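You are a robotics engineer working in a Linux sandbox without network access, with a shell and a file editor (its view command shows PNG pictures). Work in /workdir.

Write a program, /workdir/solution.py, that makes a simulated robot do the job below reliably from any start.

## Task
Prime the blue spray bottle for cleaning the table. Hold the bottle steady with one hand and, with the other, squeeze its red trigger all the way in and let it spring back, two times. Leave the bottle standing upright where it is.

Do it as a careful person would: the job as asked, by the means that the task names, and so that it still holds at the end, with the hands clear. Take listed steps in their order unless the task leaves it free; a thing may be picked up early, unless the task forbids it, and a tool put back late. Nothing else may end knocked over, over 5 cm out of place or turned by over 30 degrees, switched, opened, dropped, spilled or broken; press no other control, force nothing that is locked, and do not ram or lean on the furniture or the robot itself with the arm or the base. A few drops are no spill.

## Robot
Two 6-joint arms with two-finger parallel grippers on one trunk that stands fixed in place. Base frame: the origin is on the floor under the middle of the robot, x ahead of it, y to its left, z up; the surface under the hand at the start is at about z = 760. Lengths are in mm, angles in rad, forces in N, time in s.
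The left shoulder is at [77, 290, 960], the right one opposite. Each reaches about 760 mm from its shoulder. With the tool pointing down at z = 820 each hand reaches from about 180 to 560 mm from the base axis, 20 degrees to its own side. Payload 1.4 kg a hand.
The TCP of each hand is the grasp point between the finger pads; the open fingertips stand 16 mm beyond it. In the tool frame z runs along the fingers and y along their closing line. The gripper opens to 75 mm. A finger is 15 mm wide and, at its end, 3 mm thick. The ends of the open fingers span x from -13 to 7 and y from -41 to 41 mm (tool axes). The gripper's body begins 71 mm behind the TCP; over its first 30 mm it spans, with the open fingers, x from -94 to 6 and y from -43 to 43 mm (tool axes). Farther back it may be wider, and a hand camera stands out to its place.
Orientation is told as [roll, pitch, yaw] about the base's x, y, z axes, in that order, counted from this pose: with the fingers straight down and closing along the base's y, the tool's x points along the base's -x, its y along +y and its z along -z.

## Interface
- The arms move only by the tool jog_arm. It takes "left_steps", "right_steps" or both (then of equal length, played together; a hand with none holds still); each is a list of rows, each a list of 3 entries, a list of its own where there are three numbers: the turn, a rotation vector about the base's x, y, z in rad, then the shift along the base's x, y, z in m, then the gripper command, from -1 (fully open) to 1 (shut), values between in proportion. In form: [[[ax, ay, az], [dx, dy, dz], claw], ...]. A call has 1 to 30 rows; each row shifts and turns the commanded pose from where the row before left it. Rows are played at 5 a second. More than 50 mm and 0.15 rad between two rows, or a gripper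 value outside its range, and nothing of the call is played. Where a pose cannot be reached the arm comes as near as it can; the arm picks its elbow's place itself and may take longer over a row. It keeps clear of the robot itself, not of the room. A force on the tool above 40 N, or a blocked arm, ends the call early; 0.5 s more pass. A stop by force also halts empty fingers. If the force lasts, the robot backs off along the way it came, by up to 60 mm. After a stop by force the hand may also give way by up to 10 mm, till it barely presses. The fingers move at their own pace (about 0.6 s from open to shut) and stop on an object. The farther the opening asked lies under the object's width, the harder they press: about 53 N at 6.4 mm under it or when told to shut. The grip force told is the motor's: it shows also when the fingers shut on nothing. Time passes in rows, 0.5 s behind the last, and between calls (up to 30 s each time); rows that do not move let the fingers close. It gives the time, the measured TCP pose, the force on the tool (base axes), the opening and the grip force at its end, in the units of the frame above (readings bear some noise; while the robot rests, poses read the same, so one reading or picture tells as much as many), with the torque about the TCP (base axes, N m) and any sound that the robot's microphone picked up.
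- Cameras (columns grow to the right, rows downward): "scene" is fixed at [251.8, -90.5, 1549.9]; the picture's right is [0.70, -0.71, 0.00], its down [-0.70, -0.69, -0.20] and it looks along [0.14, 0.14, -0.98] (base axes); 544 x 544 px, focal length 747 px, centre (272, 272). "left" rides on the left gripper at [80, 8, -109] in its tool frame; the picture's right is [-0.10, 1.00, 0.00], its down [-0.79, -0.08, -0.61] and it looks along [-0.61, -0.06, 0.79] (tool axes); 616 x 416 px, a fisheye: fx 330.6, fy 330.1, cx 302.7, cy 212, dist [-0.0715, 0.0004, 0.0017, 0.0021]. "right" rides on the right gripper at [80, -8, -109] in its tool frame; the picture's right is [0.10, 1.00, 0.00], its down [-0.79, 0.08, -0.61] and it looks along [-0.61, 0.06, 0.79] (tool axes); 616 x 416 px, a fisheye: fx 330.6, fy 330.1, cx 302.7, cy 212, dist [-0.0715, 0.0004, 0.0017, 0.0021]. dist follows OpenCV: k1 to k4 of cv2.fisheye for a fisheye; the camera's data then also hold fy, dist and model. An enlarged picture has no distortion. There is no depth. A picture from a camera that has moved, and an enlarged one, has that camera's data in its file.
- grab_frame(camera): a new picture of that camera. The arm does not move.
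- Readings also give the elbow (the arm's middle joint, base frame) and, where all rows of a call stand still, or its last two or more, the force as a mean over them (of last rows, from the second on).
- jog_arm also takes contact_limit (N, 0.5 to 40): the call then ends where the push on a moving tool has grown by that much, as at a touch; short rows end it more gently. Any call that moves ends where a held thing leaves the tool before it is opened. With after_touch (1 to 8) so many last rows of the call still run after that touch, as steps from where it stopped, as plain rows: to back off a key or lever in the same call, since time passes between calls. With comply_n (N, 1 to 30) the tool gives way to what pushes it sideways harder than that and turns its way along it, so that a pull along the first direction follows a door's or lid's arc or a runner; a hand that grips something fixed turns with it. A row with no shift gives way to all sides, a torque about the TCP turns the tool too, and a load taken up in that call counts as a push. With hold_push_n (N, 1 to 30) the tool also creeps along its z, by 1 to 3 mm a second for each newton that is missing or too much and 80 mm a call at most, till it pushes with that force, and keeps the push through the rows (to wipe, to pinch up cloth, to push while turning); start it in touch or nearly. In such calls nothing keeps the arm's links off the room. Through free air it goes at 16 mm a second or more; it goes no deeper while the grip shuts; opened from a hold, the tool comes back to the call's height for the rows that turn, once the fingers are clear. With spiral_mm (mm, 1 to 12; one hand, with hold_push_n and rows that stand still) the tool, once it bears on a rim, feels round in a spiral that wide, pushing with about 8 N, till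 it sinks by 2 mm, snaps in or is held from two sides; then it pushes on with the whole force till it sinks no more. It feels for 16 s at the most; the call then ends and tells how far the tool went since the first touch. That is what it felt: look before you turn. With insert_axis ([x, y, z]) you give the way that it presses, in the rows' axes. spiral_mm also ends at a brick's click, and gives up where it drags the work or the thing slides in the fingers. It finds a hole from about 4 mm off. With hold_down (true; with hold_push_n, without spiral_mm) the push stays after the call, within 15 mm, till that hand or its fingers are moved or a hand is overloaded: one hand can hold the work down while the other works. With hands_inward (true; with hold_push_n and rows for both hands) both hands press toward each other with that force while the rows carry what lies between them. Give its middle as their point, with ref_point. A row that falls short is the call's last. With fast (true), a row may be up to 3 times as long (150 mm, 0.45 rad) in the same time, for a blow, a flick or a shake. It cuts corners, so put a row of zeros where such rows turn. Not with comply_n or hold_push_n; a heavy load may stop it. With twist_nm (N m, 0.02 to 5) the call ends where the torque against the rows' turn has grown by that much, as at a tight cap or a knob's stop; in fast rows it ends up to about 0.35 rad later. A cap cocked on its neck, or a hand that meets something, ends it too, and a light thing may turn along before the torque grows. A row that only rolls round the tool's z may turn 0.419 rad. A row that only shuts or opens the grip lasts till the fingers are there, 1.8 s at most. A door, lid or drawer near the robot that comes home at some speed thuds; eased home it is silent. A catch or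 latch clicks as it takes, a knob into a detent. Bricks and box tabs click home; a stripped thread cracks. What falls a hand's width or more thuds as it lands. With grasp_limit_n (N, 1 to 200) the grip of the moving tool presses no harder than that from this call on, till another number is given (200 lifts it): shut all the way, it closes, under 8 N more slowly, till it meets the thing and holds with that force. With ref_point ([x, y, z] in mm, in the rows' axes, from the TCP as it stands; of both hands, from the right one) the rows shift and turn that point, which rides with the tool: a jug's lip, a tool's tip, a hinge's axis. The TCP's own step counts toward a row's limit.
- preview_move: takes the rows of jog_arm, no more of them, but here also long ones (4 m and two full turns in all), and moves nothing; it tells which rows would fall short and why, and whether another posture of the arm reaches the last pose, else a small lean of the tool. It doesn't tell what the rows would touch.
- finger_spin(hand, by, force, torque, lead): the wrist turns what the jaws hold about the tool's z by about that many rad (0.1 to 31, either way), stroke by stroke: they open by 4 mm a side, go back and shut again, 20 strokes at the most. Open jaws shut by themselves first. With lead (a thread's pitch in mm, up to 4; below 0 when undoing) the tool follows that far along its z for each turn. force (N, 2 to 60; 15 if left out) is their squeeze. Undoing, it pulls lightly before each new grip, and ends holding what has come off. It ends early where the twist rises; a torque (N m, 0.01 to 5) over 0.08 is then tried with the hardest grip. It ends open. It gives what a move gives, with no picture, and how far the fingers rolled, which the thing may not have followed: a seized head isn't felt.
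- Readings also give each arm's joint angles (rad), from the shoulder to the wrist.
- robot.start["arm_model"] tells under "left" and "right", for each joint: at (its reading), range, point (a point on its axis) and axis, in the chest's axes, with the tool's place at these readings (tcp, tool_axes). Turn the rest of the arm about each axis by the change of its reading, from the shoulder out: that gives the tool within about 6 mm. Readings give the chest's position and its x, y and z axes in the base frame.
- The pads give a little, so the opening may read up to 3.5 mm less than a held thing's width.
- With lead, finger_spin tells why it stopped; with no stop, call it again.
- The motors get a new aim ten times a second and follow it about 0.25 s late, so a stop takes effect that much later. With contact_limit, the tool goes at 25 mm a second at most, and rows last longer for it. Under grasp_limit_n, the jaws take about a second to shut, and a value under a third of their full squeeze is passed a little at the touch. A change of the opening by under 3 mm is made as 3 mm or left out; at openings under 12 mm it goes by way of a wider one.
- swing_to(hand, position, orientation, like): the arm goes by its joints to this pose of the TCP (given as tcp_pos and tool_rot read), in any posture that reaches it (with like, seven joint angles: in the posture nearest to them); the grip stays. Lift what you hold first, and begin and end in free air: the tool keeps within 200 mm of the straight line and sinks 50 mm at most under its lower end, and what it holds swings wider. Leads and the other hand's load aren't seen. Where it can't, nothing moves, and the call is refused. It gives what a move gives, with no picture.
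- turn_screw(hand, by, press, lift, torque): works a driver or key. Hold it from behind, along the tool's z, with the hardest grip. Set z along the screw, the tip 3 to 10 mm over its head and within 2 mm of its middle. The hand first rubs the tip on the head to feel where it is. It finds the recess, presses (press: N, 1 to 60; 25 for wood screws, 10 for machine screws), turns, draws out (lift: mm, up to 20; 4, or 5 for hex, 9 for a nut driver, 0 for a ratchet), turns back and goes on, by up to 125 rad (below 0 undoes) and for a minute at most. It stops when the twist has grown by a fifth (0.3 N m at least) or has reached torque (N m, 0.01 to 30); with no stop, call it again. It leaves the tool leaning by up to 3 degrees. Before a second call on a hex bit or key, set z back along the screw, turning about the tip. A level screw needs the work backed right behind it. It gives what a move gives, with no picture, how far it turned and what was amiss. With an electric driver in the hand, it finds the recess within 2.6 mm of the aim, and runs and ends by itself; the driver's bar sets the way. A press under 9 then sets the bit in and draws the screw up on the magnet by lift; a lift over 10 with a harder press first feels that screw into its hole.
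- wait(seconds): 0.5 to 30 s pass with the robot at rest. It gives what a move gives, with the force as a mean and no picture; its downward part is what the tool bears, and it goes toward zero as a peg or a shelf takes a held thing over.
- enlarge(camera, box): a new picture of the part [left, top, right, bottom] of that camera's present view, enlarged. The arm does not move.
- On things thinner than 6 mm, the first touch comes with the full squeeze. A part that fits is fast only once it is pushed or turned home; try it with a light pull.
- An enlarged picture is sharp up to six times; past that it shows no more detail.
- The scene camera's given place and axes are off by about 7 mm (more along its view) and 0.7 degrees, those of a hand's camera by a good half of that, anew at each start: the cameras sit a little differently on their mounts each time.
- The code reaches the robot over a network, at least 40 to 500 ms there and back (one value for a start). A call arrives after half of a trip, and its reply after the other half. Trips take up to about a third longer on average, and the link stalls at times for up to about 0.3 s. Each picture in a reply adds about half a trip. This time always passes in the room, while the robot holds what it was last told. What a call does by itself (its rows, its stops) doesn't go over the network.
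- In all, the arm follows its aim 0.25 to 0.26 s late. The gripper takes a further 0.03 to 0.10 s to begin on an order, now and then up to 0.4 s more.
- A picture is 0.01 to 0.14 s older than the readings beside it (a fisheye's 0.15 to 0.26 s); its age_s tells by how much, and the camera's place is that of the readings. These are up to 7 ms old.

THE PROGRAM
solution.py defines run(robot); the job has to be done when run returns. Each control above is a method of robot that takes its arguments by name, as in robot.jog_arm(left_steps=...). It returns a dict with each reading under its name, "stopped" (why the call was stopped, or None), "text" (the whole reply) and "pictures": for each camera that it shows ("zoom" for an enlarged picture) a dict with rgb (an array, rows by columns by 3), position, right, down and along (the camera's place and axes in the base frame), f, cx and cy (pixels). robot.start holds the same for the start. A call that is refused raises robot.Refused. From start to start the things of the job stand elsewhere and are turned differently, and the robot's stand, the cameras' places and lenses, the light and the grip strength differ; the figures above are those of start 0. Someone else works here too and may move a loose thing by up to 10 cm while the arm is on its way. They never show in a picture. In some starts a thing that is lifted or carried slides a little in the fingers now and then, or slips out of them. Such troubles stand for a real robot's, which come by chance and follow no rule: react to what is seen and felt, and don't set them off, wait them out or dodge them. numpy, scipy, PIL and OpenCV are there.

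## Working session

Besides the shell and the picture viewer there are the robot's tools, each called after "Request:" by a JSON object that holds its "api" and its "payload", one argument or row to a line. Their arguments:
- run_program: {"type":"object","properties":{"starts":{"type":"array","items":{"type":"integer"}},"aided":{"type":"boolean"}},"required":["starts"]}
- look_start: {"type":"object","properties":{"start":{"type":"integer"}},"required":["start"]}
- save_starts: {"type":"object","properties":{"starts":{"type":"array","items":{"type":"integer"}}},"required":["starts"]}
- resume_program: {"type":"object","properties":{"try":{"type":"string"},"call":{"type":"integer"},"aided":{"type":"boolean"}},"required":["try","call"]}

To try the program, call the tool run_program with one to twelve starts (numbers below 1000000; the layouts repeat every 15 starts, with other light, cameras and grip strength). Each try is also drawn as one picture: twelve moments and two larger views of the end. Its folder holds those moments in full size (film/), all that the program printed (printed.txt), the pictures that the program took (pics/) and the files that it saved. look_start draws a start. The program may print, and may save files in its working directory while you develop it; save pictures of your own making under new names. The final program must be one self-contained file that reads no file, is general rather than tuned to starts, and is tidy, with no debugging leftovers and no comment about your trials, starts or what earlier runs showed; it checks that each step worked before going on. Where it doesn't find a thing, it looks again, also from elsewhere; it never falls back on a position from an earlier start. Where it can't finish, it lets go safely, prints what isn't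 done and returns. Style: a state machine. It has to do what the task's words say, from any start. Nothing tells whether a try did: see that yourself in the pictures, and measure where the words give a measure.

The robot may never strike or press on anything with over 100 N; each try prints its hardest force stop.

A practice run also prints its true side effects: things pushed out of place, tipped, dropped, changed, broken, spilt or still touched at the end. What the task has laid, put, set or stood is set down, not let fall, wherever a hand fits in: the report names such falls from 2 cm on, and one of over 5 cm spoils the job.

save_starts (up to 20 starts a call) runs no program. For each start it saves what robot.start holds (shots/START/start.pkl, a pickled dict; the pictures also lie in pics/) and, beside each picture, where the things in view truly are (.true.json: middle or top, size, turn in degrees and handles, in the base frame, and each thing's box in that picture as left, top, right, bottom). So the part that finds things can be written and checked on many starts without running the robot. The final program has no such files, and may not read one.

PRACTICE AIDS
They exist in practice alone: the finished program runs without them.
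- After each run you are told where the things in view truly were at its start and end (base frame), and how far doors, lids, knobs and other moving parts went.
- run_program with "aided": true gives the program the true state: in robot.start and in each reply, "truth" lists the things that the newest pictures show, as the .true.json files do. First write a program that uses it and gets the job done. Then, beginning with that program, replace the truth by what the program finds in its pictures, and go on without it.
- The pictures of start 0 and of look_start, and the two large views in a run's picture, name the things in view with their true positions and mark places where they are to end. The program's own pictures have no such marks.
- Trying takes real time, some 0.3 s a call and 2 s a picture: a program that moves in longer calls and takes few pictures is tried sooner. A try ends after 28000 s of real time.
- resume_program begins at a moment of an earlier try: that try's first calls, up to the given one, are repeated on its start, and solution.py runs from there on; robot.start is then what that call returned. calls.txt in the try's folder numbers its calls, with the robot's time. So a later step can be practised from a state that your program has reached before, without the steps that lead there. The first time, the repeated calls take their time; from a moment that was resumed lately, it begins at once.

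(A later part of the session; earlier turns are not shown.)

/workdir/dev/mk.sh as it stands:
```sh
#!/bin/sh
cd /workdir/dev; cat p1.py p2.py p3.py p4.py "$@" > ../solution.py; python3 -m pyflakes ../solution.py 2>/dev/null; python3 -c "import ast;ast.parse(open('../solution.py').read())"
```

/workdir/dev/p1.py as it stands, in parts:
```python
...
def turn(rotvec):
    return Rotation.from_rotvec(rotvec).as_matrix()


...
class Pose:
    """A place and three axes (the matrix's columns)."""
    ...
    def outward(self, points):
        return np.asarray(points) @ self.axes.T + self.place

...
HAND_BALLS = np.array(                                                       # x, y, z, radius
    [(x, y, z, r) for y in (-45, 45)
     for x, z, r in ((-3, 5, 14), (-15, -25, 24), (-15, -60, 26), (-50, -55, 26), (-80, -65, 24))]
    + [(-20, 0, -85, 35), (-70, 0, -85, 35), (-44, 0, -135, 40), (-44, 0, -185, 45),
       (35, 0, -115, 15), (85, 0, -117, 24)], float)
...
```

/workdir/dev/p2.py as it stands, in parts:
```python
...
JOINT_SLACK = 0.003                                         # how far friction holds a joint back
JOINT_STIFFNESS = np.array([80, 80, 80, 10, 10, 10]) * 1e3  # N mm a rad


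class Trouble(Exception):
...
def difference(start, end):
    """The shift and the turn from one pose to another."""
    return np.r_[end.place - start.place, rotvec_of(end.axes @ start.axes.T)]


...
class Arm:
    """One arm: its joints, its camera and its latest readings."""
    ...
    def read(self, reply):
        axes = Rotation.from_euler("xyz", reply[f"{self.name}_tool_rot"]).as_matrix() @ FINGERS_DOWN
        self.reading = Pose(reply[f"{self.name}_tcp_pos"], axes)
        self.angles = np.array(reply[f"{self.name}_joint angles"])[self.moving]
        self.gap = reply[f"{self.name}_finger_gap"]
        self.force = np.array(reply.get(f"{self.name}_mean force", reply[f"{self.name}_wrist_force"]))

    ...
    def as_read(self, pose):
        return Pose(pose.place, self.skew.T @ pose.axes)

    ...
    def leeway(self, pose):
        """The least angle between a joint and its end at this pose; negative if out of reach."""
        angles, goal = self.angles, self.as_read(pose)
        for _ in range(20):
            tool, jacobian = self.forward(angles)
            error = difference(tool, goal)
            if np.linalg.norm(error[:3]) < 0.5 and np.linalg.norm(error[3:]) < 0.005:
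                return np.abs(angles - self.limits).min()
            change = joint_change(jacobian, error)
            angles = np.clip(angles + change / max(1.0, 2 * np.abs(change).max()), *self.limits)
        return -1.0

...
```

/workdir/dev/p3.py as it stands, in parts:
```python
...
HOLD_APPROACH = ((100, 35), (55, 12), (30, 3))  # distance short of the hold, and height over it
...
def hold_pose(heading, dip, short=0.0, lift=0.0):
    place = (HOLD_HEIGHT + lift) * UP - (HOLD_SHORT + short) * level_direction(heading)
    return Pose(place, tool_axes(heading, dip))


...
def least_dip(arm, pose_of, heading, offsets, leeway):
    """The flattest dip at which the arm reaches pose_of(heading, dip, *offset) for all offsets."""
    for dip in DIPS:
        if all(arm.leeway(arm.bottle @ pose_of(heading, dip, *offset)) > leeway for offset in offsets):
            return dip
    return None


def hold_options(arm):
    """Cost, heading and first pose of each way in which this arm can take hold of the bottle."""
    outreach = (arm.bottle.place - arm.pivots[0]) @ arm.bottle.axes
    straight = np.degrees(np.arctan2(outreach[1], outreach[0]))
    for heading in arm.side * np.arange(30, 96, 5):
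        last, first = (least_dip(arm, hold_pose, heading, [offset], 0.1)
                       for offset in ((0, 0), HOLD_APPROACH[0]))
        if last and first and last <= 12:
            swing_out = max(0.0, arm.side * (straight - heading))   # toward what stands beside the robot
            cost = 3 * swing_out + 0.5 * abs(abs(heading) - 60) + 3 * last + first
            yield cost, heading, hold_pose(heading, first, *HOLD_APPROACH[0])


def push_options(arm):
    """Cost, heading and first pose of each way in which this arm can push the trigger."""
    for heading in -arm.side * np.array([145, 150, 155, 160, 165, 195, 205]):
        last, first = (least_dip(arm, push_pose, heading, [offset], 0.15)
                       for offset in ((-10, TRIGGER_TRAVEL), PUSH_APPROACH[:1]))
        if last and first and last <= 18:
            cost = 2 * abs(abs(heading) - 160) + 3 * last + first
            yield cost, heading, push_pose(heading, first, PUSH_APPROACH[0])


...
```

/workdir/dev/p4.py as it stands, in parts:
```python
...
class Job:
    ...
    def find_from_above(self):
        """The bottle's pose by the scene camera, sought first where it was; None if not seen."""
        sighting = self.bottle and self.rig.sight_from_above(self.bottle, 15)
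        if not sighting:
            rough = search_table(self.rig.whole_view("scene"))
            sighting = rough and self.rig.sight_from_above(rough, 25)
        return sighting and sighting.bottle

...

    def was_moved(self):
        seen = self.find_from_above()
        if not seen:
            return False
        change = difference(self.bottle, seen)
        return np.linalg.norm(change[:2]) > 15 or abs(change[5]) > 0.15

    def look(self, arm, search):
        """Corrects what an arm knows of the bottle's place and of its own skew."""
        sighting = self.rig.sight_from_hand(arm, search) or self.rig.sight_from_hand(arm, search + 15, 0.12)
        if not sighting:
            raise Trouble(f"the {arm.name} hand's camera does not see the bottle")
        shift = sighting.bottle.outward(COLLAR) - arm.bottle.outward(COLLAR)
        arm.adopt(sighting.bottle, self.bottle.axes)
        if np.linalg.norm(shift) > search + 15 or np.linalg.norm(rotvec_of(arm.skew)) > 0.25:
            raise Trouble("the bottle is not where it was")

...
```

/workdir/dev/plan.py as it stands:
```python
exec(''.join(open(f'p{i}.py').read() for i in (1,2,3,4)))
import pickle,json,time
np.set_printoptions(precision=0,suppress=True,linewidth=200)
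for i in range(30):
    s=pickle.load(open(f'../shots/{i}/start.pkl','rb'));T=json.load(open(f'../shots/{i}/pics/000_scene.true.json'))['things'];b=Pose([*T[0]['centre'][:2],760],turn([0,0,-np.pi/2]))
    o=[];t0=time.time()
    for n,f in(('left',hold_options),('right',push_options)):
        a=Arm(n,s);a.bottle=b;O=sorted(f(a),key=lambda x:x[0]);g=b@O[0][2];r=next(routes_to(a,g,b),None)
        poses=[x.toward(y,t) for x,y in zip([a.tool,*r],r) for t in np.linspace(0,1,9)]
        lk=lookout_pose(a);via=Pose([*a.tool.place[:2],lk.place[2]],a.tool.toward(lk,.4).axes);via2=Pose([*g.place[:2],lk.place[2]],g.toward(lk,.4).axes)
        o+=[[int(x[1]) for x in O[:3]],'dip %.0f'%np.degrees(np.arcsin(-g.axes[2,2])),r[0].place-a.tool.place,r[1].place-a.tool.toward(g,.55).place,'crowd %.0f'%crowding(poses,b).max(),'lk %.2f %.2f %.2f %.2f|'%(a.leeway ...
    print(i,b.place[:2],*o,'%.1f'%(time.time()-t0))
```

```bash
cd /workdir/dev; python3 - <<'EOF'
s=open('p2.py').read()
s=s.replace('''JOINT_STIFFNESS = np.array([80, 80, 80, 10, 10, 10]) * 1e3  # N mm a rad
''','''JOINT_STIFFNESS = np.array([80, 80, 80, 10, 10, 10]) * 1e3  # N mm a rad
PLINTH_EDGE = np.array([163.0, 845.0])                      # x and z; the arms stand on it
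''')
s=s.replace('''        """The least angle between a joint and its end at this pose; negative if out of reach."""
        angles, goal = self.angles, self.as_read(pose)
''','''        """How far the joints may turn from this pose; negative if it is out of reach."""
        angles, goal = self.angles, self.as_read(pose)
        camera, radius = goal.outward(HAND_BALLS[-1, :3]), HAND_BALLS[-1, 3]
        over_plinth = np.linalg.norm(np.maximum(camera[::2] - PLINTH_EDGE, 0)) - radius
''')
s=s.replace("return np.abs(angles - self.limits).min()","return min(np.abs(angles - self.limits).min(), over_plinth / 200)")
open('p2.py','w').write(s)
EOF
cat > plan2.py <<'EOF'
exec(''.join(open(f'p{i}.py').read() for i in (1,2,3,4)))
import pickle,json,time
for i in range(15):
    s=pickle.load(open(f'../shots/{i}/start.pkl','rb'));T=json.load(open(f'../shots/{i}/pics/000_scene.true.json'))['things'];b=Pose([*T[0]['centre'][:2],760],turn([0,0,-np.pi/2]))
    a=Arm('left',s);a.bottle=b
    outreach = (a.bottle.place - a.pivots[0]) @ a.bottle.axes
    print(i,b.place[:2],'straight %.0f'%np.degrees(np.arctan2(outreach[1], outreach[0])),' '.join(f"{h}:"+','.join(str(least_dip(a,hold_pose,h,[o],0.1) or '-') for o in (*HOLD_APPROACH,(0,0))) for h in range(35,96,10)))
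    a=Arm('right',s);a.bottle=b
    print('          push',' '.join(f"{h}:"+','.join(str(least_dip(a,push_pose,h,[o],0.15) or '-') for o in ((75,0),(-10,.38))) for h in (145,150,155,160,165,195)))
EOF
python3 plan2.py
```

```text
0 [450.   5.] straight 53 35:4,6,4,4 45:6,6,6,4 55:6,6,6,4 65:4,6,6,4 75:4,4,4,4 85:4,4,4,4 95:4,4,4,4
          push 145:4,4 150:4,4 155:4,4 160:4,4 165:4,4 195:-,12
1 [500. 198.] straight 77 35:4,4,4,4 45:4,4,4,4 55:4,6,6,6 65:8,8,8,6 75:12,8,8,8 85:10,8,8,6 95:4,6,8,6
          push 145:4,4 150:4,4 155:4,4 160:4,4 165:4,4 195:8,4
2 [538.   0.] straight 58 35:4,4,4,4 45:4,4,4,4 55:4,4,4,4 65:4,4,4,4 75:4,4,4,4 85:4,4,4,4 95:4,4,4,4
          push 145:4,4 150:4,4 155:4,4 160:4,4 165:4,4 195:-,-
3 [431.   0.] straight 51 35:4,6,6,4 45:6,8,6,6 55:6,8,6,6 65:4,6,6,4 75:4,4,4,4 85:26,4,4,4 95:26,4,4,4
          push 145:4,4 150:4,4 155:4,4 160:4,4 165:4,4 195:-,12
4 [500. 178.] straight 75 35:4,4,4,4 45:4,4,4,4 55:4,6,6,6 65:8,8,8,6 75:12,8,8,6 85:8,8,8,6 95:4,6,6,6
          push 145:4,4 150:4,4 155:4,4 160:4,4 165:4,4 195:10,4
5 [404. -50.] straight 44 35:4,6,6,4 45:6,6,6,4 55:4,6,6,4 65:26,4,4,4 75:26,4,4,4 85:26,4,4,4 95:26,4,4,4
          push 145:4,4 150:4,4 155:4,4 160:4,4 165:10,4 195:-,18
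6 [500.  58.] straight 61 35:4,4,4,4 45:4,4,4,4 55:4,6,6,4 65:4,6,6,4 75:4,6,4,4 85:4,4,4,4 95:4,4,4,4
          push 145:4,4 150:4,4 155:4,4 160:4,4 165:4,4 195:-,10
7 [426.  50.] straight 56 35:4,6,8,6 45:12,8,8,8 55:15,8,10,8 65:12,8,8,8 75:26,8,8,6 85:26,4,6,4 95:26,4,4,4
          push 145:4,4 150:4,4 155:4,4 160:4,4 165:4,4 195:18,10
8 [500.  90.] straight 64 35:4,4,4,4 45:4,4,4,4 55:6,6,6,4 65:6,6,6,4 75:4,6,6,4 85:4,4,4,4 95:4,4,4,4
          push 145:4,4 150:4,4 155:4,4 160:4,4 165:4,4 195:-,8
9 [610.   0.] straight 61 35:4,4,4,4 45:4,4,4,4 55:4,4,4,4 65:4,4,4,4 75:4,4,4,4 85:4,4,4,4 95:4,4,4,4
          push 145:4,4 150:4,4 155:4,4 160:4,4 165:4,4 195:-,-
10 [347. -50.] straight 39 35:12,8,8,8 45:26,8,8,6 55:26,-,8,6 65:26,-,-,4 75:26,-,-,4 85:26,-,-,4 95:26,-,-,4
          push 145:10,10 150:6,6 155:4,4 160:6,4 165:10,4 195:-,15
11 [413.   0.] straight 50 35:6,6,6,6 45:8,8,8,6 55:8,8,8,6 65:22,6,6,6 75:26,4,6,4 85:26,4,4,4 95:26,4,4,4
          push 145:4,4 150:4,4 155:4,4 160:4,4 165:4,4 195:32,12
12 [366.   0.] straight 46 35:15,8,10,8 45:22,10,10,8 55:26,10,10,8 65:26,-,8,8 75:26,-,6,6 85:26,-,4,4 95:26,-,4,4
          push 145:6,4 150:4,4 155:4,4 160:4,4 165:4,4 195:32,12
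13 [500.  57.] straight 61 35:4,4,4,4 45:4,4,4,4 55:4,6,6,4 65:4,6,6,4 75:4,4,4,4 85:4,4,4,4 95:4,4,4,4
          push 145:4,4 150:4,4 155:4,4 160:4,4 165:4,4 195:-,10
14 [363.  50.] straight 50 35:22,15,10,10 45:26,22,12,10 55:26,32,12,10 65:26,-,10,10 75:26,-,-,8 85:26,-,-,6 95:26,-,-,4
          push 145:4,4 150:4,4 155:4,4 160:4,4 165:4,4 195:15,6
```

```bash
cd /workdir/dev; python3 - <<'EOF'
s=open('p3.py').read()
old=s[s.index("    for heading in arm.side * np.arange(30, 96, 5):"):s.index("def push_options")]
new='''    for heading in arm.side * np.arange(30, 91, 5):
        dips = [least_dip(arm, hold_pose, heading, [offset], 0.1) for offset in (*HOLD_APPROACH, (0, 0))]
        if all(dips) and dips[-1] <= 12:
            swing_out = max(0.0, arm.side * (straight - heading))   # toward what stands beside the robot
            cost = 3 * swing_out + 0.7 * abs(abs(heading) - 60) + 3 * dips[-1] + max(dips) / 2
            yield cost, heading, hold_pose(heading, dips[0], *HOLD_APPROACH[0])


'''
s=s.replace(old,new)
open('p3.py','w').write(s)
s=open('p4.py').read()
old=s[s.index("    def was_moved(self):"):s.index("    def look(self")]
new='''    def was_moved(self):
        """Looks from above again; whether the bottle stands elsewhere than it was thought to."""
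        before, self.bottle = self.bottle, self.find_from_above() or self.bottle
        change = difference(before, self.bottle)
        return np.linalg.norm(change[:2]) > 15 or abs(change[5]) > 0.15

'''
s=s.replace(old,new)
open('p4.py','w').write(s)
EOF
python3 plan.py | cut -c1-110
```

```text
0 [450.   5.] [60, 55, 65] dip 6 [0. 0. 0.] [0. 0. 0.] crowd 0 lk 0.44 0.06 0.50 0.94| [160, 155, 165] dip 4 [
1 [500. 198.] [85, 90, 80] dip 10 [0. 0. 0.] [0. 0. 0.] crowd 0 lk 0.44 0.06 0.36 0.89| [160, 155, 165] dip 4 
2 [538.   0.] [60, 65, 70] dip 4 [0. 0. 0.] [0. 0. 0.] crowd 0 lk 0.44 0.06 0.51 1.14| [160, 155, 165] dip 4 [
3 [431.   0.] [65, 60, 70] dip 4 [-30.  27.  50.] [  0.   0. 100.] crowd 47 lk 0.44 0.05 0.51 0.89| [160, 155,
4 [500. 178.] [75, 80, 85] dip 12 [0. 0. 0.] [0. 0. 0.] crowd 0 lk 0.44 0.05 0.33 0.92| [160, 155, 165] dip 4 
5 [404. -50.] [55, 50, 60] dip 4 [0. 0. 0.] [0. 0. 0.] crowd 0 lk 0.44 0.05 0.45 0.88| [160, 155, 165] dip 4 [
6 [500.  58.] [65, 60, 70] dip 4 [-32.  24.  50.] [  0.   0. 100.] crowd 28 lk 0.44 0.06 0.53 0.94| [160, 155,
7 [426.  50.] [60, 65, 70] dip 15 [0. 0. 0.] [0. 0. 0.] crowd 0 lk 0.44 0.09 0.48 0.94| [160, 155, 165] dip 4 
8 [500.  90.] [65, 70, 75] dip 6 [0. 0. 0.] [0. 0. 0.] crowd 0 lk 0.44 0.09 0.48 0.93| [160, 155, 165] dip 4 [
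9 [610.   0.] [65, 60, 70] dip 4 [0. 0. 0.] [0. 0. 0.] crowd 0 lk 0.44 0.05 0.44 1.37| [160, 155, 165] dip 4 [
10 [347. -50.] [50, 45, 40] dip 26 [-23.  33.   0.] [-23.  26.   0.] crowd 9 lk 0.44 0.05 0.45 0.90| [160, 155
11 [413.   0.] [60, 55, 50] dip 6 [-13.  38.   0.] [-21.  28.   0.] crowd 8 lk 0.44 0.05 0.53 0.89| [160, 155,
12 [366.   0.] [60, 55, 50] dip 26 [0. 0. 0.] [-32.  62.   0.] crowd 0 lk 0.44 0.06 0.53 0.85| [160, 155, 165]
13 [500.  57.] [60, 65, 70] dip 4 [0. 0. 0.] [0. 0. 0.] crowd 0 lk 0.44 0.09 0.50 0.94| [160, 155, 165] dip 4 
14 [363.  50.] [55, 50, 45] dip 26 [-22.  34.  25.] [-24.  25.  50.] crowd 32 lk 0.44 0.08 0.48 0.83| [160, 15
15 [450.   5.] [60, 55, 65] dip 6 [-20.  34.   0.] [0. 0. 0.] crowd 12 lk 0.44 0.04 0.53 0.94| [160, 155, 165]
16 [500. 198.] [85, 90, 80] dip 10 [0. 0. 0.] [0. 0. 0.] crowd 0 lk 0.44 0.08 0.42 0.89| [160, 155, 165] dip 4
17 [538.   0.] [60, 65, 70] dip 4 [0. 0. 0.] [0. 0. 0.] crowd 0 lk 0.44 0.07 0.52 1.14| [160, 155, 165] dip 4 
18 [431.   0.] [65, 60, 70] dip 4 [0. 0. 0.] [0. 0. 0.] crowd 0 lk 0.44 0.05 0.44 0.89| [160, 155, 165] dip 4 
19 [500. 178.] [75, 80, 85] dip 12 [0. 0. 0.] [0. 0. 0.] crowd 0 lk 0.44 0.03 0.29 0.92| [160, 155, 165] dip 4
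20 [404. -50.] [55, 50, 60] dip 4 [-22.  33.  50.] [  0.   0. 100.] crowd 43 lk 0.44 0.01 0.51 0.88| [160, 155
21 [500.  58.] [65, 60, 70] dip 4 [0. 0. 0.] [0. 0. 0.] crowd 0 lk 0.44 0.09 0.48 0.94| [160, 155, 165] dip 4 
22 [426.  50.] [60, 65, 70] dip 15 [0. 0. 0.] [-23.  26.   0.] crowd 0 lk 0.44 0.08 0.48 0.94| [160, 155, 165]
23 [500.  90.] [65, 70, 75] dip 6 [0. 0. 0.] [0. 0. 0.] crowd 0 lk 0.44 0.08 0.47 0.92| [160, 155, 165] dip 4 
24 [610.   0.] [65, 60, 70] dip 4 [0. 0. 0.] [0. 0. 0.] crowd 0 lk 0.44 0.07 0.49 1.37| [160, 155, 165] dip 4 
25 [347. -50.] [50, 45, 40] dip 26 [-7. 39.  0.] [-17.  31.   0.] crowd 16 lk 0.44 0.04 0.51 0.90| [160, 155, 
26 [413.   0.] [60, 55, 50] dip 6 [0. 0. 0.] [0. 0. 0.] crowd 0 lk 0.44 0.07 0.50 0.89| [160, 155, 165] dip 4 
27 [366.   0.] [60, 55, 50] dip 26 [-17.  36.  50.] [-24.  25. 100.] crowd 46 lk 0.44 0.06 0.51 0.86| [160, 15
28 [500.  57.] [60, 65, 70] dip 4 [-32.  24.  50.] [  0.   0. 100.] crowd 30 lk 0.44 0.06 0.53 0.94| [160, 155
29 [363.  50.] [55, 50, 45] dip 26 [0. 0. 0.] [0. 0. 0.] crowd 1 lk 0.44 0.08 0.44 0.83| [160, 155, 165] dip 4
```

```bash
cd /workdir/dev; sed -i 's|3 \* dips\[-1\] + max(dips) / 2|3 * dips[-1] + dips[1] + dips[0] / 3|' p3.py; python3 plan.py | head -15| cut -c1-60; sh mk.sh dbg.py
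```

```text
0 [450.   5.] [60, 65, 55] dip 6 [0. 0. 0.] [0. 0. 0.] crowd
1 [500. 198.] [85, 90, 80] dip 10 [0. 0. 0.] [0. 0. 0.] crow
2 [538.   0.] [60, 65, 70] dip 4 [0. 0. 0.] [0. 0. 0.] crowd
3 [431.   0.] [65, 60, 70] dip 4 [-30.  27.  50.] [  0.   0.
4 [500. 178.] [75, 80, 85] dip 12 [0. 0. 0.] [0. 0. 0.] crow
5 [404. -50.] [55, 60, 50] dip 4 [0. 0. 0.] [0. 0. 0.] crowd
6 [500.  58.] [65, 60, 70] dip 4 [-32.  24.  50.] [  0.   0.
7 [426.  50.] [60, 65, 70] dip 15 [0. 0. 0.] [0. 0. 0.] crow
8 [500.  90.] [65, 70, 75] dip 6 [0. 0. 0.] [0. 0. 0.] crowd
9 [610.   0.] [65, 60, 70] dip 4 [0. 0. 0.] [0. 0. 0.] crowd
10 [347. -50.] [45, 40, 50] dip 26 [-23.  33.   0.] [-22.  2
11 [413.   0.] [60, 55, 70] dip 6 [-13.  38.   0.] [-21.  28
12 [366.   0.] [55, 50, 45] dip 26 [0. 0. 0.] [-30.  63.   0
13 [500.  57.] [60, 65, 70] dip 4 [0. 0. 0.] [0. 0. 0.] crow
14 [363.  50.] [50, 55, 45] dip 26 [-22.  34.  25.] [-23.  2
```

Request:
{"api": "run_program", "payload": {
  "starts": [45,46,47,48,49,50,52,54,55,56,57,59],
  "aided": true
}}

```text
start 45: the program ran to its end; ended at 131 s after 71 calls; force stops 0; side effects: none; picture: runs/013_start45/film.png
truly, at the start (base frame, mm): spray bottle middle [450.0, 5.0, 848.0], turned 90.0 degrees; trigger middle [450.0, -35.0, 951.0], turned to -0.0 degrees (shut 0.0, open 22.0); nozzle middle [450.0, -42.0, 990.0], turned to 0.0 degrees (shut 0.0, open 90.0); spray head middle [450.0, 7.0, 885.0], turned 90.0 degrees; microfibre cloth middle [628.0, -201.0, 775.0], its own corners [[572.0, -138.0, 768.0], [569.0, -147.0, 774.0], [561.0, -149.0, 780.0], [577.0, -137.0, 785.0]], 28% lying open; tray middle [664.0, -235.0, 772.0], turned -90.0 degrees
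truly, at the end (base frame, mm): spray bottle middle [449.0, 5.0, 848.0], turned 90.0 degrees; trigger middle [449.0, -35.0, 951.0], turned to -0.0 degrees (shut 0.0, open 22.0); nozzle middle [449.0, -42.0, 990.0], turned to 0.0 degrees (shut 0.0, open 90.0); spray head middle [449.0, 7.0, 885.0], turned 90.0 degrees; tall wardrobe door middle [402.0, 606.0, 1021.0], turned to 0.0 degrees (shut 0.0, open 100.0); microfibre cloth middle [628.0, -201.0, 775.0], its own corners [[572.0, -138.0, 768.0], [569.0, -147.0, 774.0], [561.0, -149.0, 780.0], [577.0, -137.0, 785.0]], 28% lying open
truly, parts that move: trigger turns from 0 (shut) to 22 (open) degrees: -0 at the start, -0 to 22 on the way, -0 at the end; nozzle turns from 0 (shut) to 90 (open) degrees: 0 at the start, 0 to 0 on the way, 0 at the end; tall wardrobe door turns from 0 (shut) to 100 (open) degrees: 0 at the start, 0 to 0 on the way, 0 at the end
Done: the trigger was squeezed 2 times and the bottle stands upright.

start 46: the program ran to its end; ended at 110 s after 73 calls; force stops 0; side effects: none; picture: runs/013_start46/film.png
truly, at the start (base frame, mm): spray bottle middle [500.0, 198.0, 848.0], turned 90.0 degrees; trigger middle [500.0, 158.0, 951.0], turned to -0.0 degrees (shut 0.0, open 22.0); spray head middle [500.0, 200.0, 885.0], turned 90.0 degrees; nozzle middle [500.0, 151.0, 990.0], turned to 0.0 degrees (shut 0.0, open 90.0); tall wardrobe door middle [452.0, 606.0, 1021.0], turned to 0.0 degrees (shut 0.0, open 100.0)
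truly, at the end (base frame, mm): spray bottle middle [500.0, 197.0, 848.0], turned 91.0 degrees; trigger middle [501.0, 156.0, 951.0], turned to -0.0 degrees (shut 0.0, open 22.0); spray head middle [500.0, 199.0, 885.0], turned 91.0 degrees; nozzle middle [501.0, 150.0, 990.0], turned to 0.0 degrees (shut 0.0, open 90.0); tall wardrobe door middle [452.0, 606.0, 1021.0], turned to 0.0 degrees (shut 0.0, open 100.0)
truly, parts that move: trigger turns from 0 (shut) to 22 (open) degrees: -0 at the start, -0 to 22 on the way, -0 at the end; nozzle turns from 0 (shut) to 90 (open) degrees: 0 at the start, 0 to 0 on the way, 0 at the end; tall wardrobe door turns from 0 (shut) to 100 (open) degrees: 0 at the start, 0 to 0 on the way, 0 at the end
Done: the trigger was squeezed 2 times and the bottle stands upright.

start 47: the program ran to its end; ended at 114 s after 62 calls; force stops 0; side effects: none; picture: runs/013_start47/film.png
truly, at the start (base frame, mm): spray bottle middle [538.0, 0.0, 848.0], turned 90.0 degrees; trigger middle [538.0, -40.0, 951.0], turned to -0.0 degrees (shut 0.0, open 22.0); nozzle middle [538.0, -47.0, 990.0], turned to 0.0 degrees (shut 0.0, open 90.0); spray head middle [538.0, 2.0, 885.0], turned 90.0 degrees; microfibre cloth middle [628.0, -251.0, 775.0], its own corners [[572.0, -188.0, 768.0], [569.0, -197.0, 774.0], [561.0, -199.0, 780.0], [577.0, -187.0, 785.0]], 28% lying open; tray middle [663.0, -285.0, 772.0], turned -90.0 degrees; tall wardrobe door middle [402.0, 556.0, 1021.0], turned to 0.0 degrees (shut 0.0, open 100.0)
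truly, at the end (base frame, mm): spray bottle middle [538.0, 1.0, 848.0], turned 91.0 degrees; trigger middle [539.0, -39.0, 951.0], turned to -0.0 degrees (shut 0.0, open 22.0); nozzle middle [539.0, -46.0, 990.0], turned to 0.0 degrees (shut 0.0, open 90.0); spray head middle [538.0, 3.0, 885.0], turned 91.0 degrees; tall wardrobe door middle [402.0, 556.0, 1021.0], turned to 0.0 degrees (shut 0.0, open 100.0)
truly, parts that move: trigger turns from 0 (shut) to 22 (open) degrees: -0 at the start, -0 to 22 on the way, -0 at the end; nozzle turns from 0 (shut) to 90 (open) degrees: 0 at the start, 0 to 0 on the way, 0 at the end; tall wardrobe door turns from 0 (shut) to 100 (open) degrees: 0 at the start, 0 to 0 on the way, 0 at the end
Done: the trigger was squeezed 2 times and the bottle stands upright.

start 48: the program ran to its end; ended at 134 s after 80 calls; force stops 0; side effects: none; picture: runs/013_start48/film.png
truly, at the start (base frame, mm): spray bottle middle [431.0, 0.0, 848.0], turned 90.0 degrees; trigger middle [431.0, -40.0, 951.0], turned to -0.0 degrees (shut 0.0, open 22.0); nozzle middle [431.0, -47.0, 990.0], turned to 0.0 degrees (shut 0.0, open 90.0); spray head middle [431.0, 2.0, 885.0], turned 90.0 degrees; tall wardrobe door middle [452.0, 556.0, 1021.0], turned to 0.0 degrees (shut 0.0, open 100.0); microfibre cloth middle [678.0, -251.0, 775.0], its own corners [[622.0, -188.0, 768.0], [619.0, -197.0, 774.0], [611.0, -199.0, 780.0], [627.0, -187.0, 785.0]], 28% lying open
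truly, at the end (base frame, mm): spray bottle middle [431.0, -2.0, 848.0], turned 89.0 degrees; trigger middle [430.0, -42.0, 951.0], turned to -0.0 degrees (shut 0.0, open 22.0); nozzle middle [430.0, -49.0, 990.0], turned to 0.0 degrees (shut 0.0, open 90.0); spray head middle [431.0, 0.0, 885.0], turned 89.0 degrees; tall wardrobe door middle [452.0, 556.0, 1021.0], turned to 0.0 degrees (shut 0.0, open 100.0)
truly, parts that move: trigger turns from 0 (shut) to 22 (open) degrees: -0 at the start, -0 to 22 on the way, -0 at the end; nozzle turns from 0 (shut) to 90 (open) degrees: 0 at the start, 0 to 0 on the way, 0 at the end; tall wardrobe door turns from 0 (shut) to 100 (open) degrees: 0 at the start, 0 to 0 on the way, 0 at the end
Done: the trigger was squeezed 2 times and the bottle stands upright.

start 49: the program ran to its end; ended at 86 s after 59 calls; force stops 0; side effects: none; picture: runs/013_start49/film.png
truly, at the start (base frame, mm): spray bottle middle [500.0, 178.0, 848.0], turned 90.0 degrees; trigger middle [500.0, 138.0, 951.0], turned to -0.0 degrees (shut 0.0, open 22.0); spray head middle [500.0, 180.0, 885.0], turned 90.0 degrees; nozzle middle [500.0, 131.0, 990.0], turned to 0.0 degrees (shut 0.0, open 90.0); tall wardrobe door middle [452.0, 556.0, 1021.0], turned to 0.0 degrees (shut 0.0, open 100.0)
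truly, at the end (base frame, mm): spray bottle middle [500.0, 176.0, 848.0], turned 87.0 degrees; trigger middle [498.0, 136.0, 951.0], turned to -0.0 degrees (shut 0.0, open 22.0); nozzle middle [498.0, 129.0, 990.0], turned to 0.0 degrees (shut 0.0, open 90.0); spray head middle [500.0, 178.0, 885.0], turned 87.0 degrees; tall wardrobe door middle [452.0, 556.0, 1021.0], turned to 0.0 degrees (shut 0.0, open 100.0)
truly, parts that move: trigger turns from 0 (shut) to 22 (open) degrees: -0 at the start, -0 to 22 on the way, -0 at the end; nozzle turns from 0 (shut) to 90 (open) degrees: 0 at the start, 0 to 0 on the way, 0 at the end; tall wardrobe door turns from 0 (shut) to 100 (open) degrees: 0 at the start, 0 to 0 on the way, 0 at the end
Done: the trigger was squeezed 2 times and the bottle stands upright.

start 50: the program ran to its end; ended at 94 s after 67 calls; force stops 0; side effects: none; picture: runs/013_start50/film.png
truly, at the start (base frame, mm): spray bottle middle [404.0, -50.0, 848.0], turned 90.0 degrees; trigger middle [404.0, -90.0, 951.0], turned to -0.0 degrees (shut 0.0, open 22.0); spray head middle [404.0, -48.0, 885.0], turned 90.0 degrees; nozzle middle [404.0, -97.0, 990.0], turned to 0.0 degrees (shut 0.0, open 90.0)
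truly, at the end (base frame, mm): spray bottle middle [403.0, -51.0, 848.0], turned 90.0 degrees; trigger middle [403.0, -91.0, 951.0], turned to -0.0 degrees (shut 0.0, open 22.0); nozzle middle [403.0, -97.0, 990.0], turned to 0.0 degrees (shut 0.0, open 90.0); spray head middle [403.0, -48.0, 885.0], turned 90.0 degrees; tall wardrobe door middle [502.0, 506.0, 1021.0], turned to 0.0 degrees (shut 0.0, open 100.0)
truly, parts that move: trigger turns from 0 (shut) to 22 (open) degrees: -0 at the start, -0 to 22 on the way, -0 at the end; nozzle turns from 0 (shut) to 90 (open) degrees: 0 at the start, 0 to 0 on the way, 0 at the end; tall wardrobe door turns from 0 (shut) to 100 (open) degrees: 0 at the start, 0 to 0 on the way, 0 at the end
Done: the trigger was squeezed 2 times and the bottle stands upright.

start 52: the program ran to its end; ended at 114 s after 62 calls; force stops 0; side effects: none; picture: runs/013_start52/film.png
truly, at the start (base frame, mm): spray bottle middle [426.0, 50.0, 848.0], turned 90.0 degrees; trigger middle [426.0, 10.0, 951.0], turned to -0.0 degrees (shut 0.0, open 22.0); nozzle middle [426.0, 3.0, 990.0], turned to 0.0 degrees (shut 0.0, open 90.0); spray head middle [426.0, 52.0, 885.0], turned 90.0 degrees
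truly, at the end (base frame, mm): spray bottle middle [425.0, 49.0, 848.0], turned 89.0 degrees; trigger middle [424.0, 9.0, 951.0], turned to -0.0 degrees (shut 0.0, open 22.0); spray head middle [425.0, 52.0, 885.0], turned 89.0 degrees; nozzle middle [424.0, 3.0, 990.0], turned to 0.0 degrees (shut 0.0, open 90.0); tall wardrobe door middle [452.0, 606.0, 1021.0], turned to 0.0 degrees (shut 0.0, open 100.0)
truly, parts that move: trigger turns from 0 (shut) to 22 (open) degrees: -0 at the start, -0 to 22 on the way, -0 at the end; nozzle turns from 0 (shut) to 90 (open) degrees: 0 at the start, 0 to 0 on the way, 0 at the end; tall wardrobe door turns from 0 (shut) to 100 (open) degrees: 0 at the start, 0 to 0 on the way, 0 at the end
Done: the trigger was squeezed 2 times and the bottle stands upright.

start 54: the program ran to its end; ended at 121 s after 70 calls; force stops 0; side effects: none; picture: runs/013_start54/film.png
truly, at the start (base frame, mm): spray bottle middle [610.0, 0.0, 848.0], turned 90.0 degrees; trigger middle [610.0, -40.0, 951.0], turned to -0.0 degrees (shut 0.0, open 22.0); nozzle middle [610.0, -47.0, 990.0], turned to 0.0 degrees (shut 0.0, open 90.0); spray head middle [610.0, 2.0, 885.0], turned 90.0 degrees; microfibre cloth middle [678.0, -251.0, 775.0], its own corners [[622.0, -188.0, 768.0], [619.0, -197.0, 774.0], [611.0, -199.0, 780.0], [627.0, -187.0, 785.0]], 28% lying open; tall wardrobe door middle [452.0, 556.0, 1021.0], turned to 0.0 degrees (shut 0.0, open 100.0); tray middle [713.0, -285.0, 772.0], turned -90.0 degrees
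truly, at the end (base frame, mm): spray bottle middle [611.0, 0.0, 848.0], turned 91.0 degrees; trigger middle [612.0, -40.0, 951.0], turned to -0.0 degrees (shut 0.0, open 22.0); nozzle middle [612.0, -47.0, 990.0], turned to 0.0 degrees (shut 0.0, open 90.0); tall wardrobe door middle [452.0, 556.0, 1021.0], turned to 0.0 degrees (shut 0.0, open 100.0); spray head middle [611.0, 2.0, 885.0], turned 91.0 degrees
truly, parts that move: trigger turns from 0 (shut) to 22 (open) degrees: -0 at the start, -0 to 22 on the way, -0 at the end; nozzle turns from 0 (shut) to 90 (open) degrees: 0 at the start, 0 to 0 on the way, 0 at the end; tall wardrobe door turns from 0 (shut) to 100 (open) degrees: 0 at the start, 0 to 0 on the way, 0 at the end
Done: the trigger was squeezed 2 times and the bottle stands upright.

start 55: the program ran to its end; ended at 146 s after 103 calls; force stops 0; side effects: none; picture: runs/013_start55/film.png
truly, at the start (base frame, mm): spray bottle middle [347.0, -50.0, 848.0], turned 90.0 degrees; trigger middle [347.0, -90.0, 951.0], turned to -0.0 degrees (shut 0.0, open 22.0); nozzle middle [347.0, -97.0, 990.0], turned to 0.0 degrees (shut 0.0, open 90.0); spray head middle [347.0, -48.0, 885.0], turned 90.0 degrees; microfibre cloth middle [678.0, -301.0, 775.0], its own corners [[622.0, -238.0, 768.0], [619.0, -247.0, 774.0], [611.0, -249.0, 780.0], [627.0, -237.0, 785.0]], 28% lying open
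truly, at the end (base frame, mm): spray bottle middle [346.0, -48.0, 848.0], turned 83.0 degrees; trigger middle [341.0, -88.0, 951.0], turned to -0.0 degrees (shut 0.0, open 22.0); nozzle middle [340.0, -94.0, 990.0], turned to 0.0 degrees (shut 0.0, open 90.0); spray head middle [346.0, -46.0, 885.0], turned 83.0 degrees; tall wardrobe door middle [452.0, 506.0, 1021.0], turned to 0.0 degrees (shut 0.0, open 100.0)
truly, parts that move: trigger turns from 0 (shut) to 22 (open) degrees: -0 at the start, -0 to 22 on the way, -0 at the end; nozzle turns from 0 (shut) to 90 (open) degrees: 0 at the start, 0 to 0 on the way, 0 at the end; tall wardrobe door turns from 0 (shut) to 100 (open) degrees: 0 at the start, 0 to 0 on the way, 0 at the end
approach: a pose was out of reach
approach: a pose was out of reach
Done: the trigger was squeezed 2 times and the bottle stands upright.

start 56: the program ran to its end; ended at 84 s after 62 calls; force stops 0; side effects: none; picture: runs/013_start56/film.png
truly, at the start (base frame, mm): spray bottle middle [413.0, 0.0, 848.0], turned 90.0 degrees; trigger middle [413.0, -40.0, 951.0], turned to -0.0 degrees (shut 0.0, open 22.0); nozzle middle [413.0, -47.0, 990.0], turned to 0.0 degrees (shut 0.0, open 90.0); spray head middle [413.0, 2.0, 885.0], turned 90.0 degrees; microfibre cloth middle [728.0, -251.0, 775.0], its own corners [[672.0, -188.0, 768.0], [669.0, -197.0, 774.0], [661.0, -199.0, 780.0], [677.0, -188.0, 785.0]], 28% lying open; tall wardrobe door middle [502.0, 556.0, 1021.0], turned to 0.0 degrees (shut 0.0, open 100.0); tray middle [763.0, -285.0, 772.0], turned -90.0 degrees
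truly, at the end (base frame, mm): spray bottle middle [414.0, 1.0, 848.0], turned 90.0 degrees; trigger middle [414.0, -39.0, 951.0], turned to -0.0 degrees (shut 0.0, open 22.0); nozzle middle [414.0, -46.0, 990.0], turned to 0.0 degrees (shut 0.0, open 90.0); spray head middle [414.0, 4.0, 885.0], turned 90.0 degrees; tall wardrobe door middle [502.0, 556.0, 1021.0], turned to 0.0 degrees (shut 0.0, open 100.0)
truly, parts that move: trigger turns from 0 (shut) to 22 (open) degrees: -0 at the start, -0 to 22 on the way, -0 at the end; nozzle turns from 0 (shut) to 90 (open) degrees: 0 at the start, 0 to 0 on the way, 0 at the end; tall wardrobe door turns from 0 (shut) to 100 (open) degrees: 0 at the start, 0 to 0 on the way, 0 at the end
Done: the trigger was squeezed 2 times and the bottle stands upright.

start 57: the program ran to its end; ended at 97 s after 60 calls; force stops 0; side effects: none; picture: runs/013_start57/film.png
truly, at the start (base frame, mm): spray bottle middle [366.0, 0.0, 848.0], turned 90.0 degrees; trigger middle [366.0, -40.0, 951.0], turned to -0.0 degrees (shut 0.0, open 22.0); nozzle middle [366.0, -47.0, 990.0], turned to 0.0 degrees (shut 0.0, open 90.0); spray head middle [366.0, 2.0, 885.0], turned 90.0 degrees; microfibre cloth middle [678.0, -251.0, 775.0], its own corners [[622.0, -188.0, 768.0], [619.0, -197.0, 774.0], [611.0, -199.0, 780.0], [627.0, -187.0, 785.0]], 28% lying open; tall wardrobe door middle [452.0, 556.0, 1021.0], turned to 0.0 degrees (shut 0.0, open 100.0)
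truly, at the end (base frame, mm): spray bottle middle [365.0, 0.0, 848.0], turned 92.0 degrees; trigger middle [367.0, -40.0, 951.0], turned to -0.0 degrees (shut 0.0, open 22.0); nozzle middle [367.0, -47.0, 990.0], turned to 0.0 degrees (shut 0.0, open 90.0); spray head middle [365.0, 2.0, 885.0], turned 92.0 degrees; tall wardrobe door middle [452.0, 556.0, 1021.0], turned to 0.0 degrees (shut 0.0, open 100.0)
truly, parts that move: trigger turns from 0 (shut) to 22 (open) degrees: -0 at the start, -0 to 22 on the way, -0 at the end; nozzle turns from 0 (shut) to 90 (open) degrees: 0 at the start, 0 to 0 on the way, 0 at the end; tall wardrobe door turns from 0 (shut) to 100 (open) degrees: 0 at the start, 0 to 0 on the way, 0 at the end
Done: the trigger was squeezed 2 times and the bottle stands upright.

start 59: the program ran to its end; ended at 99 s after 68 calls; force stops 0; side effects: none; picture: runs/013_start59/film.png
truly, at the start (base frame, mm): spray bottle middle [363.0, 50.0, 848.0], turned 90.0 degrees; trigger middle [363.0, 10.0, 951.0], turned to -0.0 degrees (shut 0.0, open 22.0); nozzle middle [363.0, 3.0, 990.0], turned to 0.0 degrees (shut 0.0, open 90.0); spray head middle [363.0, 52.0, 885.0], turned 90.0 degrees; tall wardrobe door middle [502.0, 606.0, 1021.0], turned to 0.0 degrees (shut 0.0, open 100.0); microfibre cloth middle [728.0, -201.0, 775.0], its own corners [[672.0, -138.0, 768.0], [669.0, -147.0, 774.0], [661.0, -149.0, 780.0], [677.0, -137.0, 785.0]], 28% lying open
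truly, at the end (base frame, mm): spray bottle middle [362.0, 49.0, 848.0], turned 88.0 degrees; trigger middle [361.0, 9.0, 951.0], turned to -0.0 degrees (shut 0.0, open 22.0); spray head middle [362.0, 52.0, 885.0], turned 88.0 degrees; nozzle middle [361.0, 3.0, 990.0], turned to 0.0 degrees (shut 0.0, open 90.0)
truly, parts that move: trigger turns from 0 (shut) to 22 (open) degrees: -0 at the start, -0 to 22 on the way, -0 at the end; nozzle turns from 0 (shut) to 90 (open) degrees: 0 at the start, 0 to 0 on the way, 0 at the end; tall wardrobe door turns from 0 (shut) to 100 (open) degrees: 0 at the start, 0 to 0 on the way, 0 at the end
Done: the trigger was squeezed 2 times and the bottle stands upright.
```

```bash
cd /workdir; cat > dev/sumr.sh <<'EOF'
#!/bin/sh
for d in "$@"; do echo "== $d $(grep -m1 '^GRIP' $d/trace.txt | sed 's/np.int64//g; s/array//g' | cut -c1-90)"; grep -E 'TROUBLE|out of reach|fall short' $d/trace.txt | cut -c1-200 | uniq -c | head -8
grep -B1 '^RELEASE' $d/trace.txt | grep see | sed -E 's/.*(ang=[^ ]*) (m=[^ ]*) (n=[^ ]*).*\]\/([-0-9.]*)$/   \1 \2 \3 true \4/'
grep -B3 '^RELEASE' $d/trace.txt | grep TIP | cut -c1-150
echo "   worst match: $(grep -o 'see [a-z]* .*m=[0-9.]*' $d/trace.txt | sed -E 's/see ([a-z]*) .*m=(.*)/\2 \1/' | sort | head -3 | tr '\n' ' ')"; done
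EOF
sh dev/sumr.sh runs/013_*
```

```text
== runs/013_start45 GRIP t=28.2 [(60), (160)] None [([-1. , -5.4,  1.5]), ([0., 0., 0.])]
   ang=23.1 m=0.89 n=125/19 true 22.0
   ang=22.8 m=0.90 n=126/20 true 22.0
   #42 TIP [ 32.2  -1.4 169.3] HOLD [-1.7 -1.5  0.  -0.6  0.1 -0.3] F [ -0.6 -13.6  -0. ] [-2.8 10.9  3.5] 58.3
   #61 TIP [ 35.7  -3.  169.6] HOLD [-1.6 -1.4 -0.2 -0.1  0.2 -0.4] F [ -0.3 -13.4   0.9] [-3.  12.3  4.9] 58.3
   worst match: 0.74 left 0.78 scene 0.86 scene 
== runs/013_start46 GRIP t=19.7 [(80), (160)] None [([ 2.1, -0.4,  2.2]), ([0., 0., 0.])]
   ang=22.0 m=0.94 n=126/26 true 22.0
   ang=21.8 m=0.93 n=126/26 true 22.0
   #41 TIP [ 32.1  -5.1 168.4] HOLD [-1.3 -3.9 -0.3  0.1 -0.2 -1.3] F [ -1.  -13.6  -0.1] [-2.1 10.8  2. ] 57.8
   #62 TIP [ 30.8  -6.5 168.6] HOLD [-1.7 -3.2 -0.1 -0.2  0.1 -1. ] F [ -1.8 -14.2   0.9] [-3.4 10.4  1.2] 57.8
   worst match: 0.87 right 0.87 right 0.92 left 
== runs/013_start47 GRIP t=27.6 [(60), (160)] None [([-0.2,  2.8,  0.1]), ([0., 0., 0.])]
   ang=21.5 m=0.91 n=117/28 true 22.0
   ang=21.4 m=0.94 n=117/30 true 22.0
   #35 TIP [ 33.3  -0.9 167.3] HOLD [-0.8 -3.  -0.5  0.1  0.1 -0.2] F [ -1.8 -11.7   1.2] [-2.2  9.7  3.1] 58.5
   #51 TIP [ 34.9  -1.8 167.1] HOLD [-1.2 -2.6 -0.6  0.4 -0.2 -0.6] F [ -1.  -12.1   1. ] [1.4 9.4 2.9] 58.5
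   worst match: 0.89 left 0.91 scene 0.91 scene 
== runs/013_start48 GRIP t=27.8 [(65), (160)] None [([-0.8,  1.7,  2.3]), ([0., 0., 0.])]
   #45 see right d=[-0.7  4.3  2.5] rot=[ 0.4 -0.4  0.1] ang=20.4 m=1.00 n=56/11 
   #71 see right d=[-2.8  4.5  2.4] rot=[ 0.2 -0.3  0. ] ang=19.2 m=0.98 n=57/11 
   worst match: 0.45 left 0.52 left 0.57 left 
== runs/013_start49 GRIP t=17.5 [(75), (160)] None [([-1.2, -4. , -1.2]), ([0., 0., 0.])]
   ang=20.5 m=0.94 n=142/32 true 20.4
   ang=22.2 m=0.95 n=136/28 true 22.0
   #32 TIP [ 31.2  -3.4 169.3] HOLD [-0.4 -1.9  0.   0.1 -0.1 -0.3] F [ -2.9 -12.2   1.5] [-1.2  8.9  4. ] 57.6
   #49 TIP [ 32.5  -4.7 168.9] HOLD [-0.8 -2.4  0.1  0.1  0.3 -0.9] F [ -2.5 -14.3   1.9] [ 2.2 12.1  2. ] 57.6
   worst match: 0.90 right 0.90 scene 0.91 scene 
== runs/013_start50 GRIP t=19.3 [(60), (160)] None [([ 0.7, -1. , -0.2]), ([0., 0., 0.])]
   ang=21.2 m=0.97 n=109/24 true 21.9
   ang=21.3 m=0.95 n=108/22 true 22.0
   #42 TIP [ 35.6  -0.1 170.4] HOLD [-1.5 -2.6  0.   0.1 -0.  -0.7] F [  2.3 -10.5  -0.7] [-2.3  8.8  3.2] 58.6
   #57 TIP [ 34.9  -1.  170.8] HOLD [-1.1 -1.2  0.   0.2 -0.2 -0.7] F [  1.1 -13.7   1.3] [-0.6 10.9  3.3] 58.7
   worst match: 0.72 right 0.76 scene 0.77 right 
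== runs/013_start52 GRIP t=25.6 [(65), (160)] None [([2.3, 1.2, 1.5]), ([0., 0., 0.])]
   ang=21.7 m=0.89 n=127/34 true 22.0
   ang=21.8 m=0.91 n=127/33 true 22.0
   #36 TIP [ 32.   -0.6 167.4] HOLD [-0.7 -2.8  0.   0.  -0.2 -0.4] F [ -0.9 -13.9   1.8] [-3.3 12.3  3.7] 58.7
   #52 TIP [ 32.1  -2.4 168.8] HOLD [-1.5 -2.   0.3  0.2  0.  -0.8] F [ -1.9 -13.5   1.4] [ 1.2 10.4  1.2] 58.7
   worst match: 0.82 right 0.83 right 0.84 right 
== runs/013_start54 GRIP t=22.7 [(60), (160)] None [([-0.3, -0.3,  2.1]), ([0., 0., 0.])]
   ang=22.0 m=0.94 n=134/33 true 22.0
   ang=22.0 m=0.93 n=135/33 true 22.0
   #40 TIP [ 31.3  -1.3 170.8] HOLD [-1.3 -2.7 -0.3 -0.1  0.1 -0.2] F [ -2.7 -12.7   1.2] [-3.2 10.6  2.8] 58.1
   #59 TIP [ 28.8  -3.3 171.3] HOLD [-1.8 -2.6 -0.3  0.  -0.  -0.5] F [  0.2 -13.5   1. ] [-3.1 12.2  3. ] 58.1
   worst match: 0.89 left 0.89 scene 0.90 scene 
== runs/013_start55 GRIP t=52.5 [(45), (160)] None [([ 6.6, -2.4,  1.2]), ([0., 0., 0.])]
      1     jog_arm [('stopped', None), ('left hand out of reach, approached as far as the arm can', 'row 2 (row 2: joint 4 at its end (1 is at the shoulder); short by 5.0 mm and 0.017 rad)')]
      1 TROUBLE State.APPROACH a pose was out of reach
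      1     jog_arm [('stopped', None), ('left hand out of reach, approached as far as the arm can', 'row 2 (row 2: joint 4 at its end (1 is at the shoulder); short by 8.0 mm and 0.035 rad)')]
      1 TROUBLE State.APPROACH a pose was out of reach
   #75 see right d=[-1.9  5.6 -0.6] rot=[-0.2 -1.3  0.7] ang=19.1 m=0.79 n=56/2 
   ang=22.5 m=0.76 n=122/20 true 22.0
   #93 TIP [ 34.8  -0.  171.2] HOLD [-2.7 -0.5  0.5  0.  -0.2 -0.5] F [  0.1 -12.3   0.8] [-2.5 12.9  5.8] 57.7
   worst match: 0.46 left 0.47 left 0.62 left 
== runs/013_start56 GRIP t=16.4 [(60), (160)] None [([ 1.8, -1. , -1. ]), ([0., 0., 0.])]
   ang=22.0 m=0.96 n=123/32 true 22.0
   ang=22.0 m=0.94 n=123/30 true 22.0
   #36 TIP [ 31.5  -0.5 169.9] HOLD [-1.1 -2.4  0.1 -0.2 -0.3 -0.8] F [  3.5 -12.1  -1.2] [-2.4 10.2  4.4] 58.5
   #52 TIP [ 34.1  -2.6 167.9] HOLD [-1.2 -2.3  0.2  0.2  0.  -0.6] F [ -0.2 -12.5   0.4] [-1.9 10.2  0.8] 58.5
   worst match: 0.89 left 0.94 scene 0.94 scene 
== runs/013_start57 GRIP t=24.0 [(60), (160)] None [([ 6.7, -2.3,  1.8]), ([0., 0., 0.])]
   ang=22.4 m=0.83 n=117/26 true 22.0
   ang=22.4 m=0.84 n=115/25 true 22.0
   #36 TIP [ 35.6   0.7 168.3] HOLD [-0.1 -2.4  0.3 -0.3 -1.2 -0.5] F [ -0.5 -11.8  -1.6] [-1.9 11.4  4. ] 58.6
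   #50 TIP [ 34.5  -2.1 168.4] HOLD [-1.8 -1.7  0.1  0.1 -0.3 -1. ] F [ -0.2 -11.5  -0.1] [-0.7 10.2  4.7] 58.6
   worst match: 0.80 scene 0.83 scene 0.84 scene 
== runs/013_start59 GRIP t=21.4 [(50), (160)] None [([ 0.8,  1.8, -1.1]), ([0., 0., 0.])]
   #40 see right d=[-2.7  2.3  0.5] rot=[ 0.  -2.7  0.8] ang=18.9 m=0.93 n=55/7 
   #59 see right d=[-2.9  2.3 -0.9] rot=[-0.2 -2.8 -0. ] ang=17.4 m=0.89 n=56/6 
   worst match: 0.73 left 0.74 scene 0.75 scene 
```

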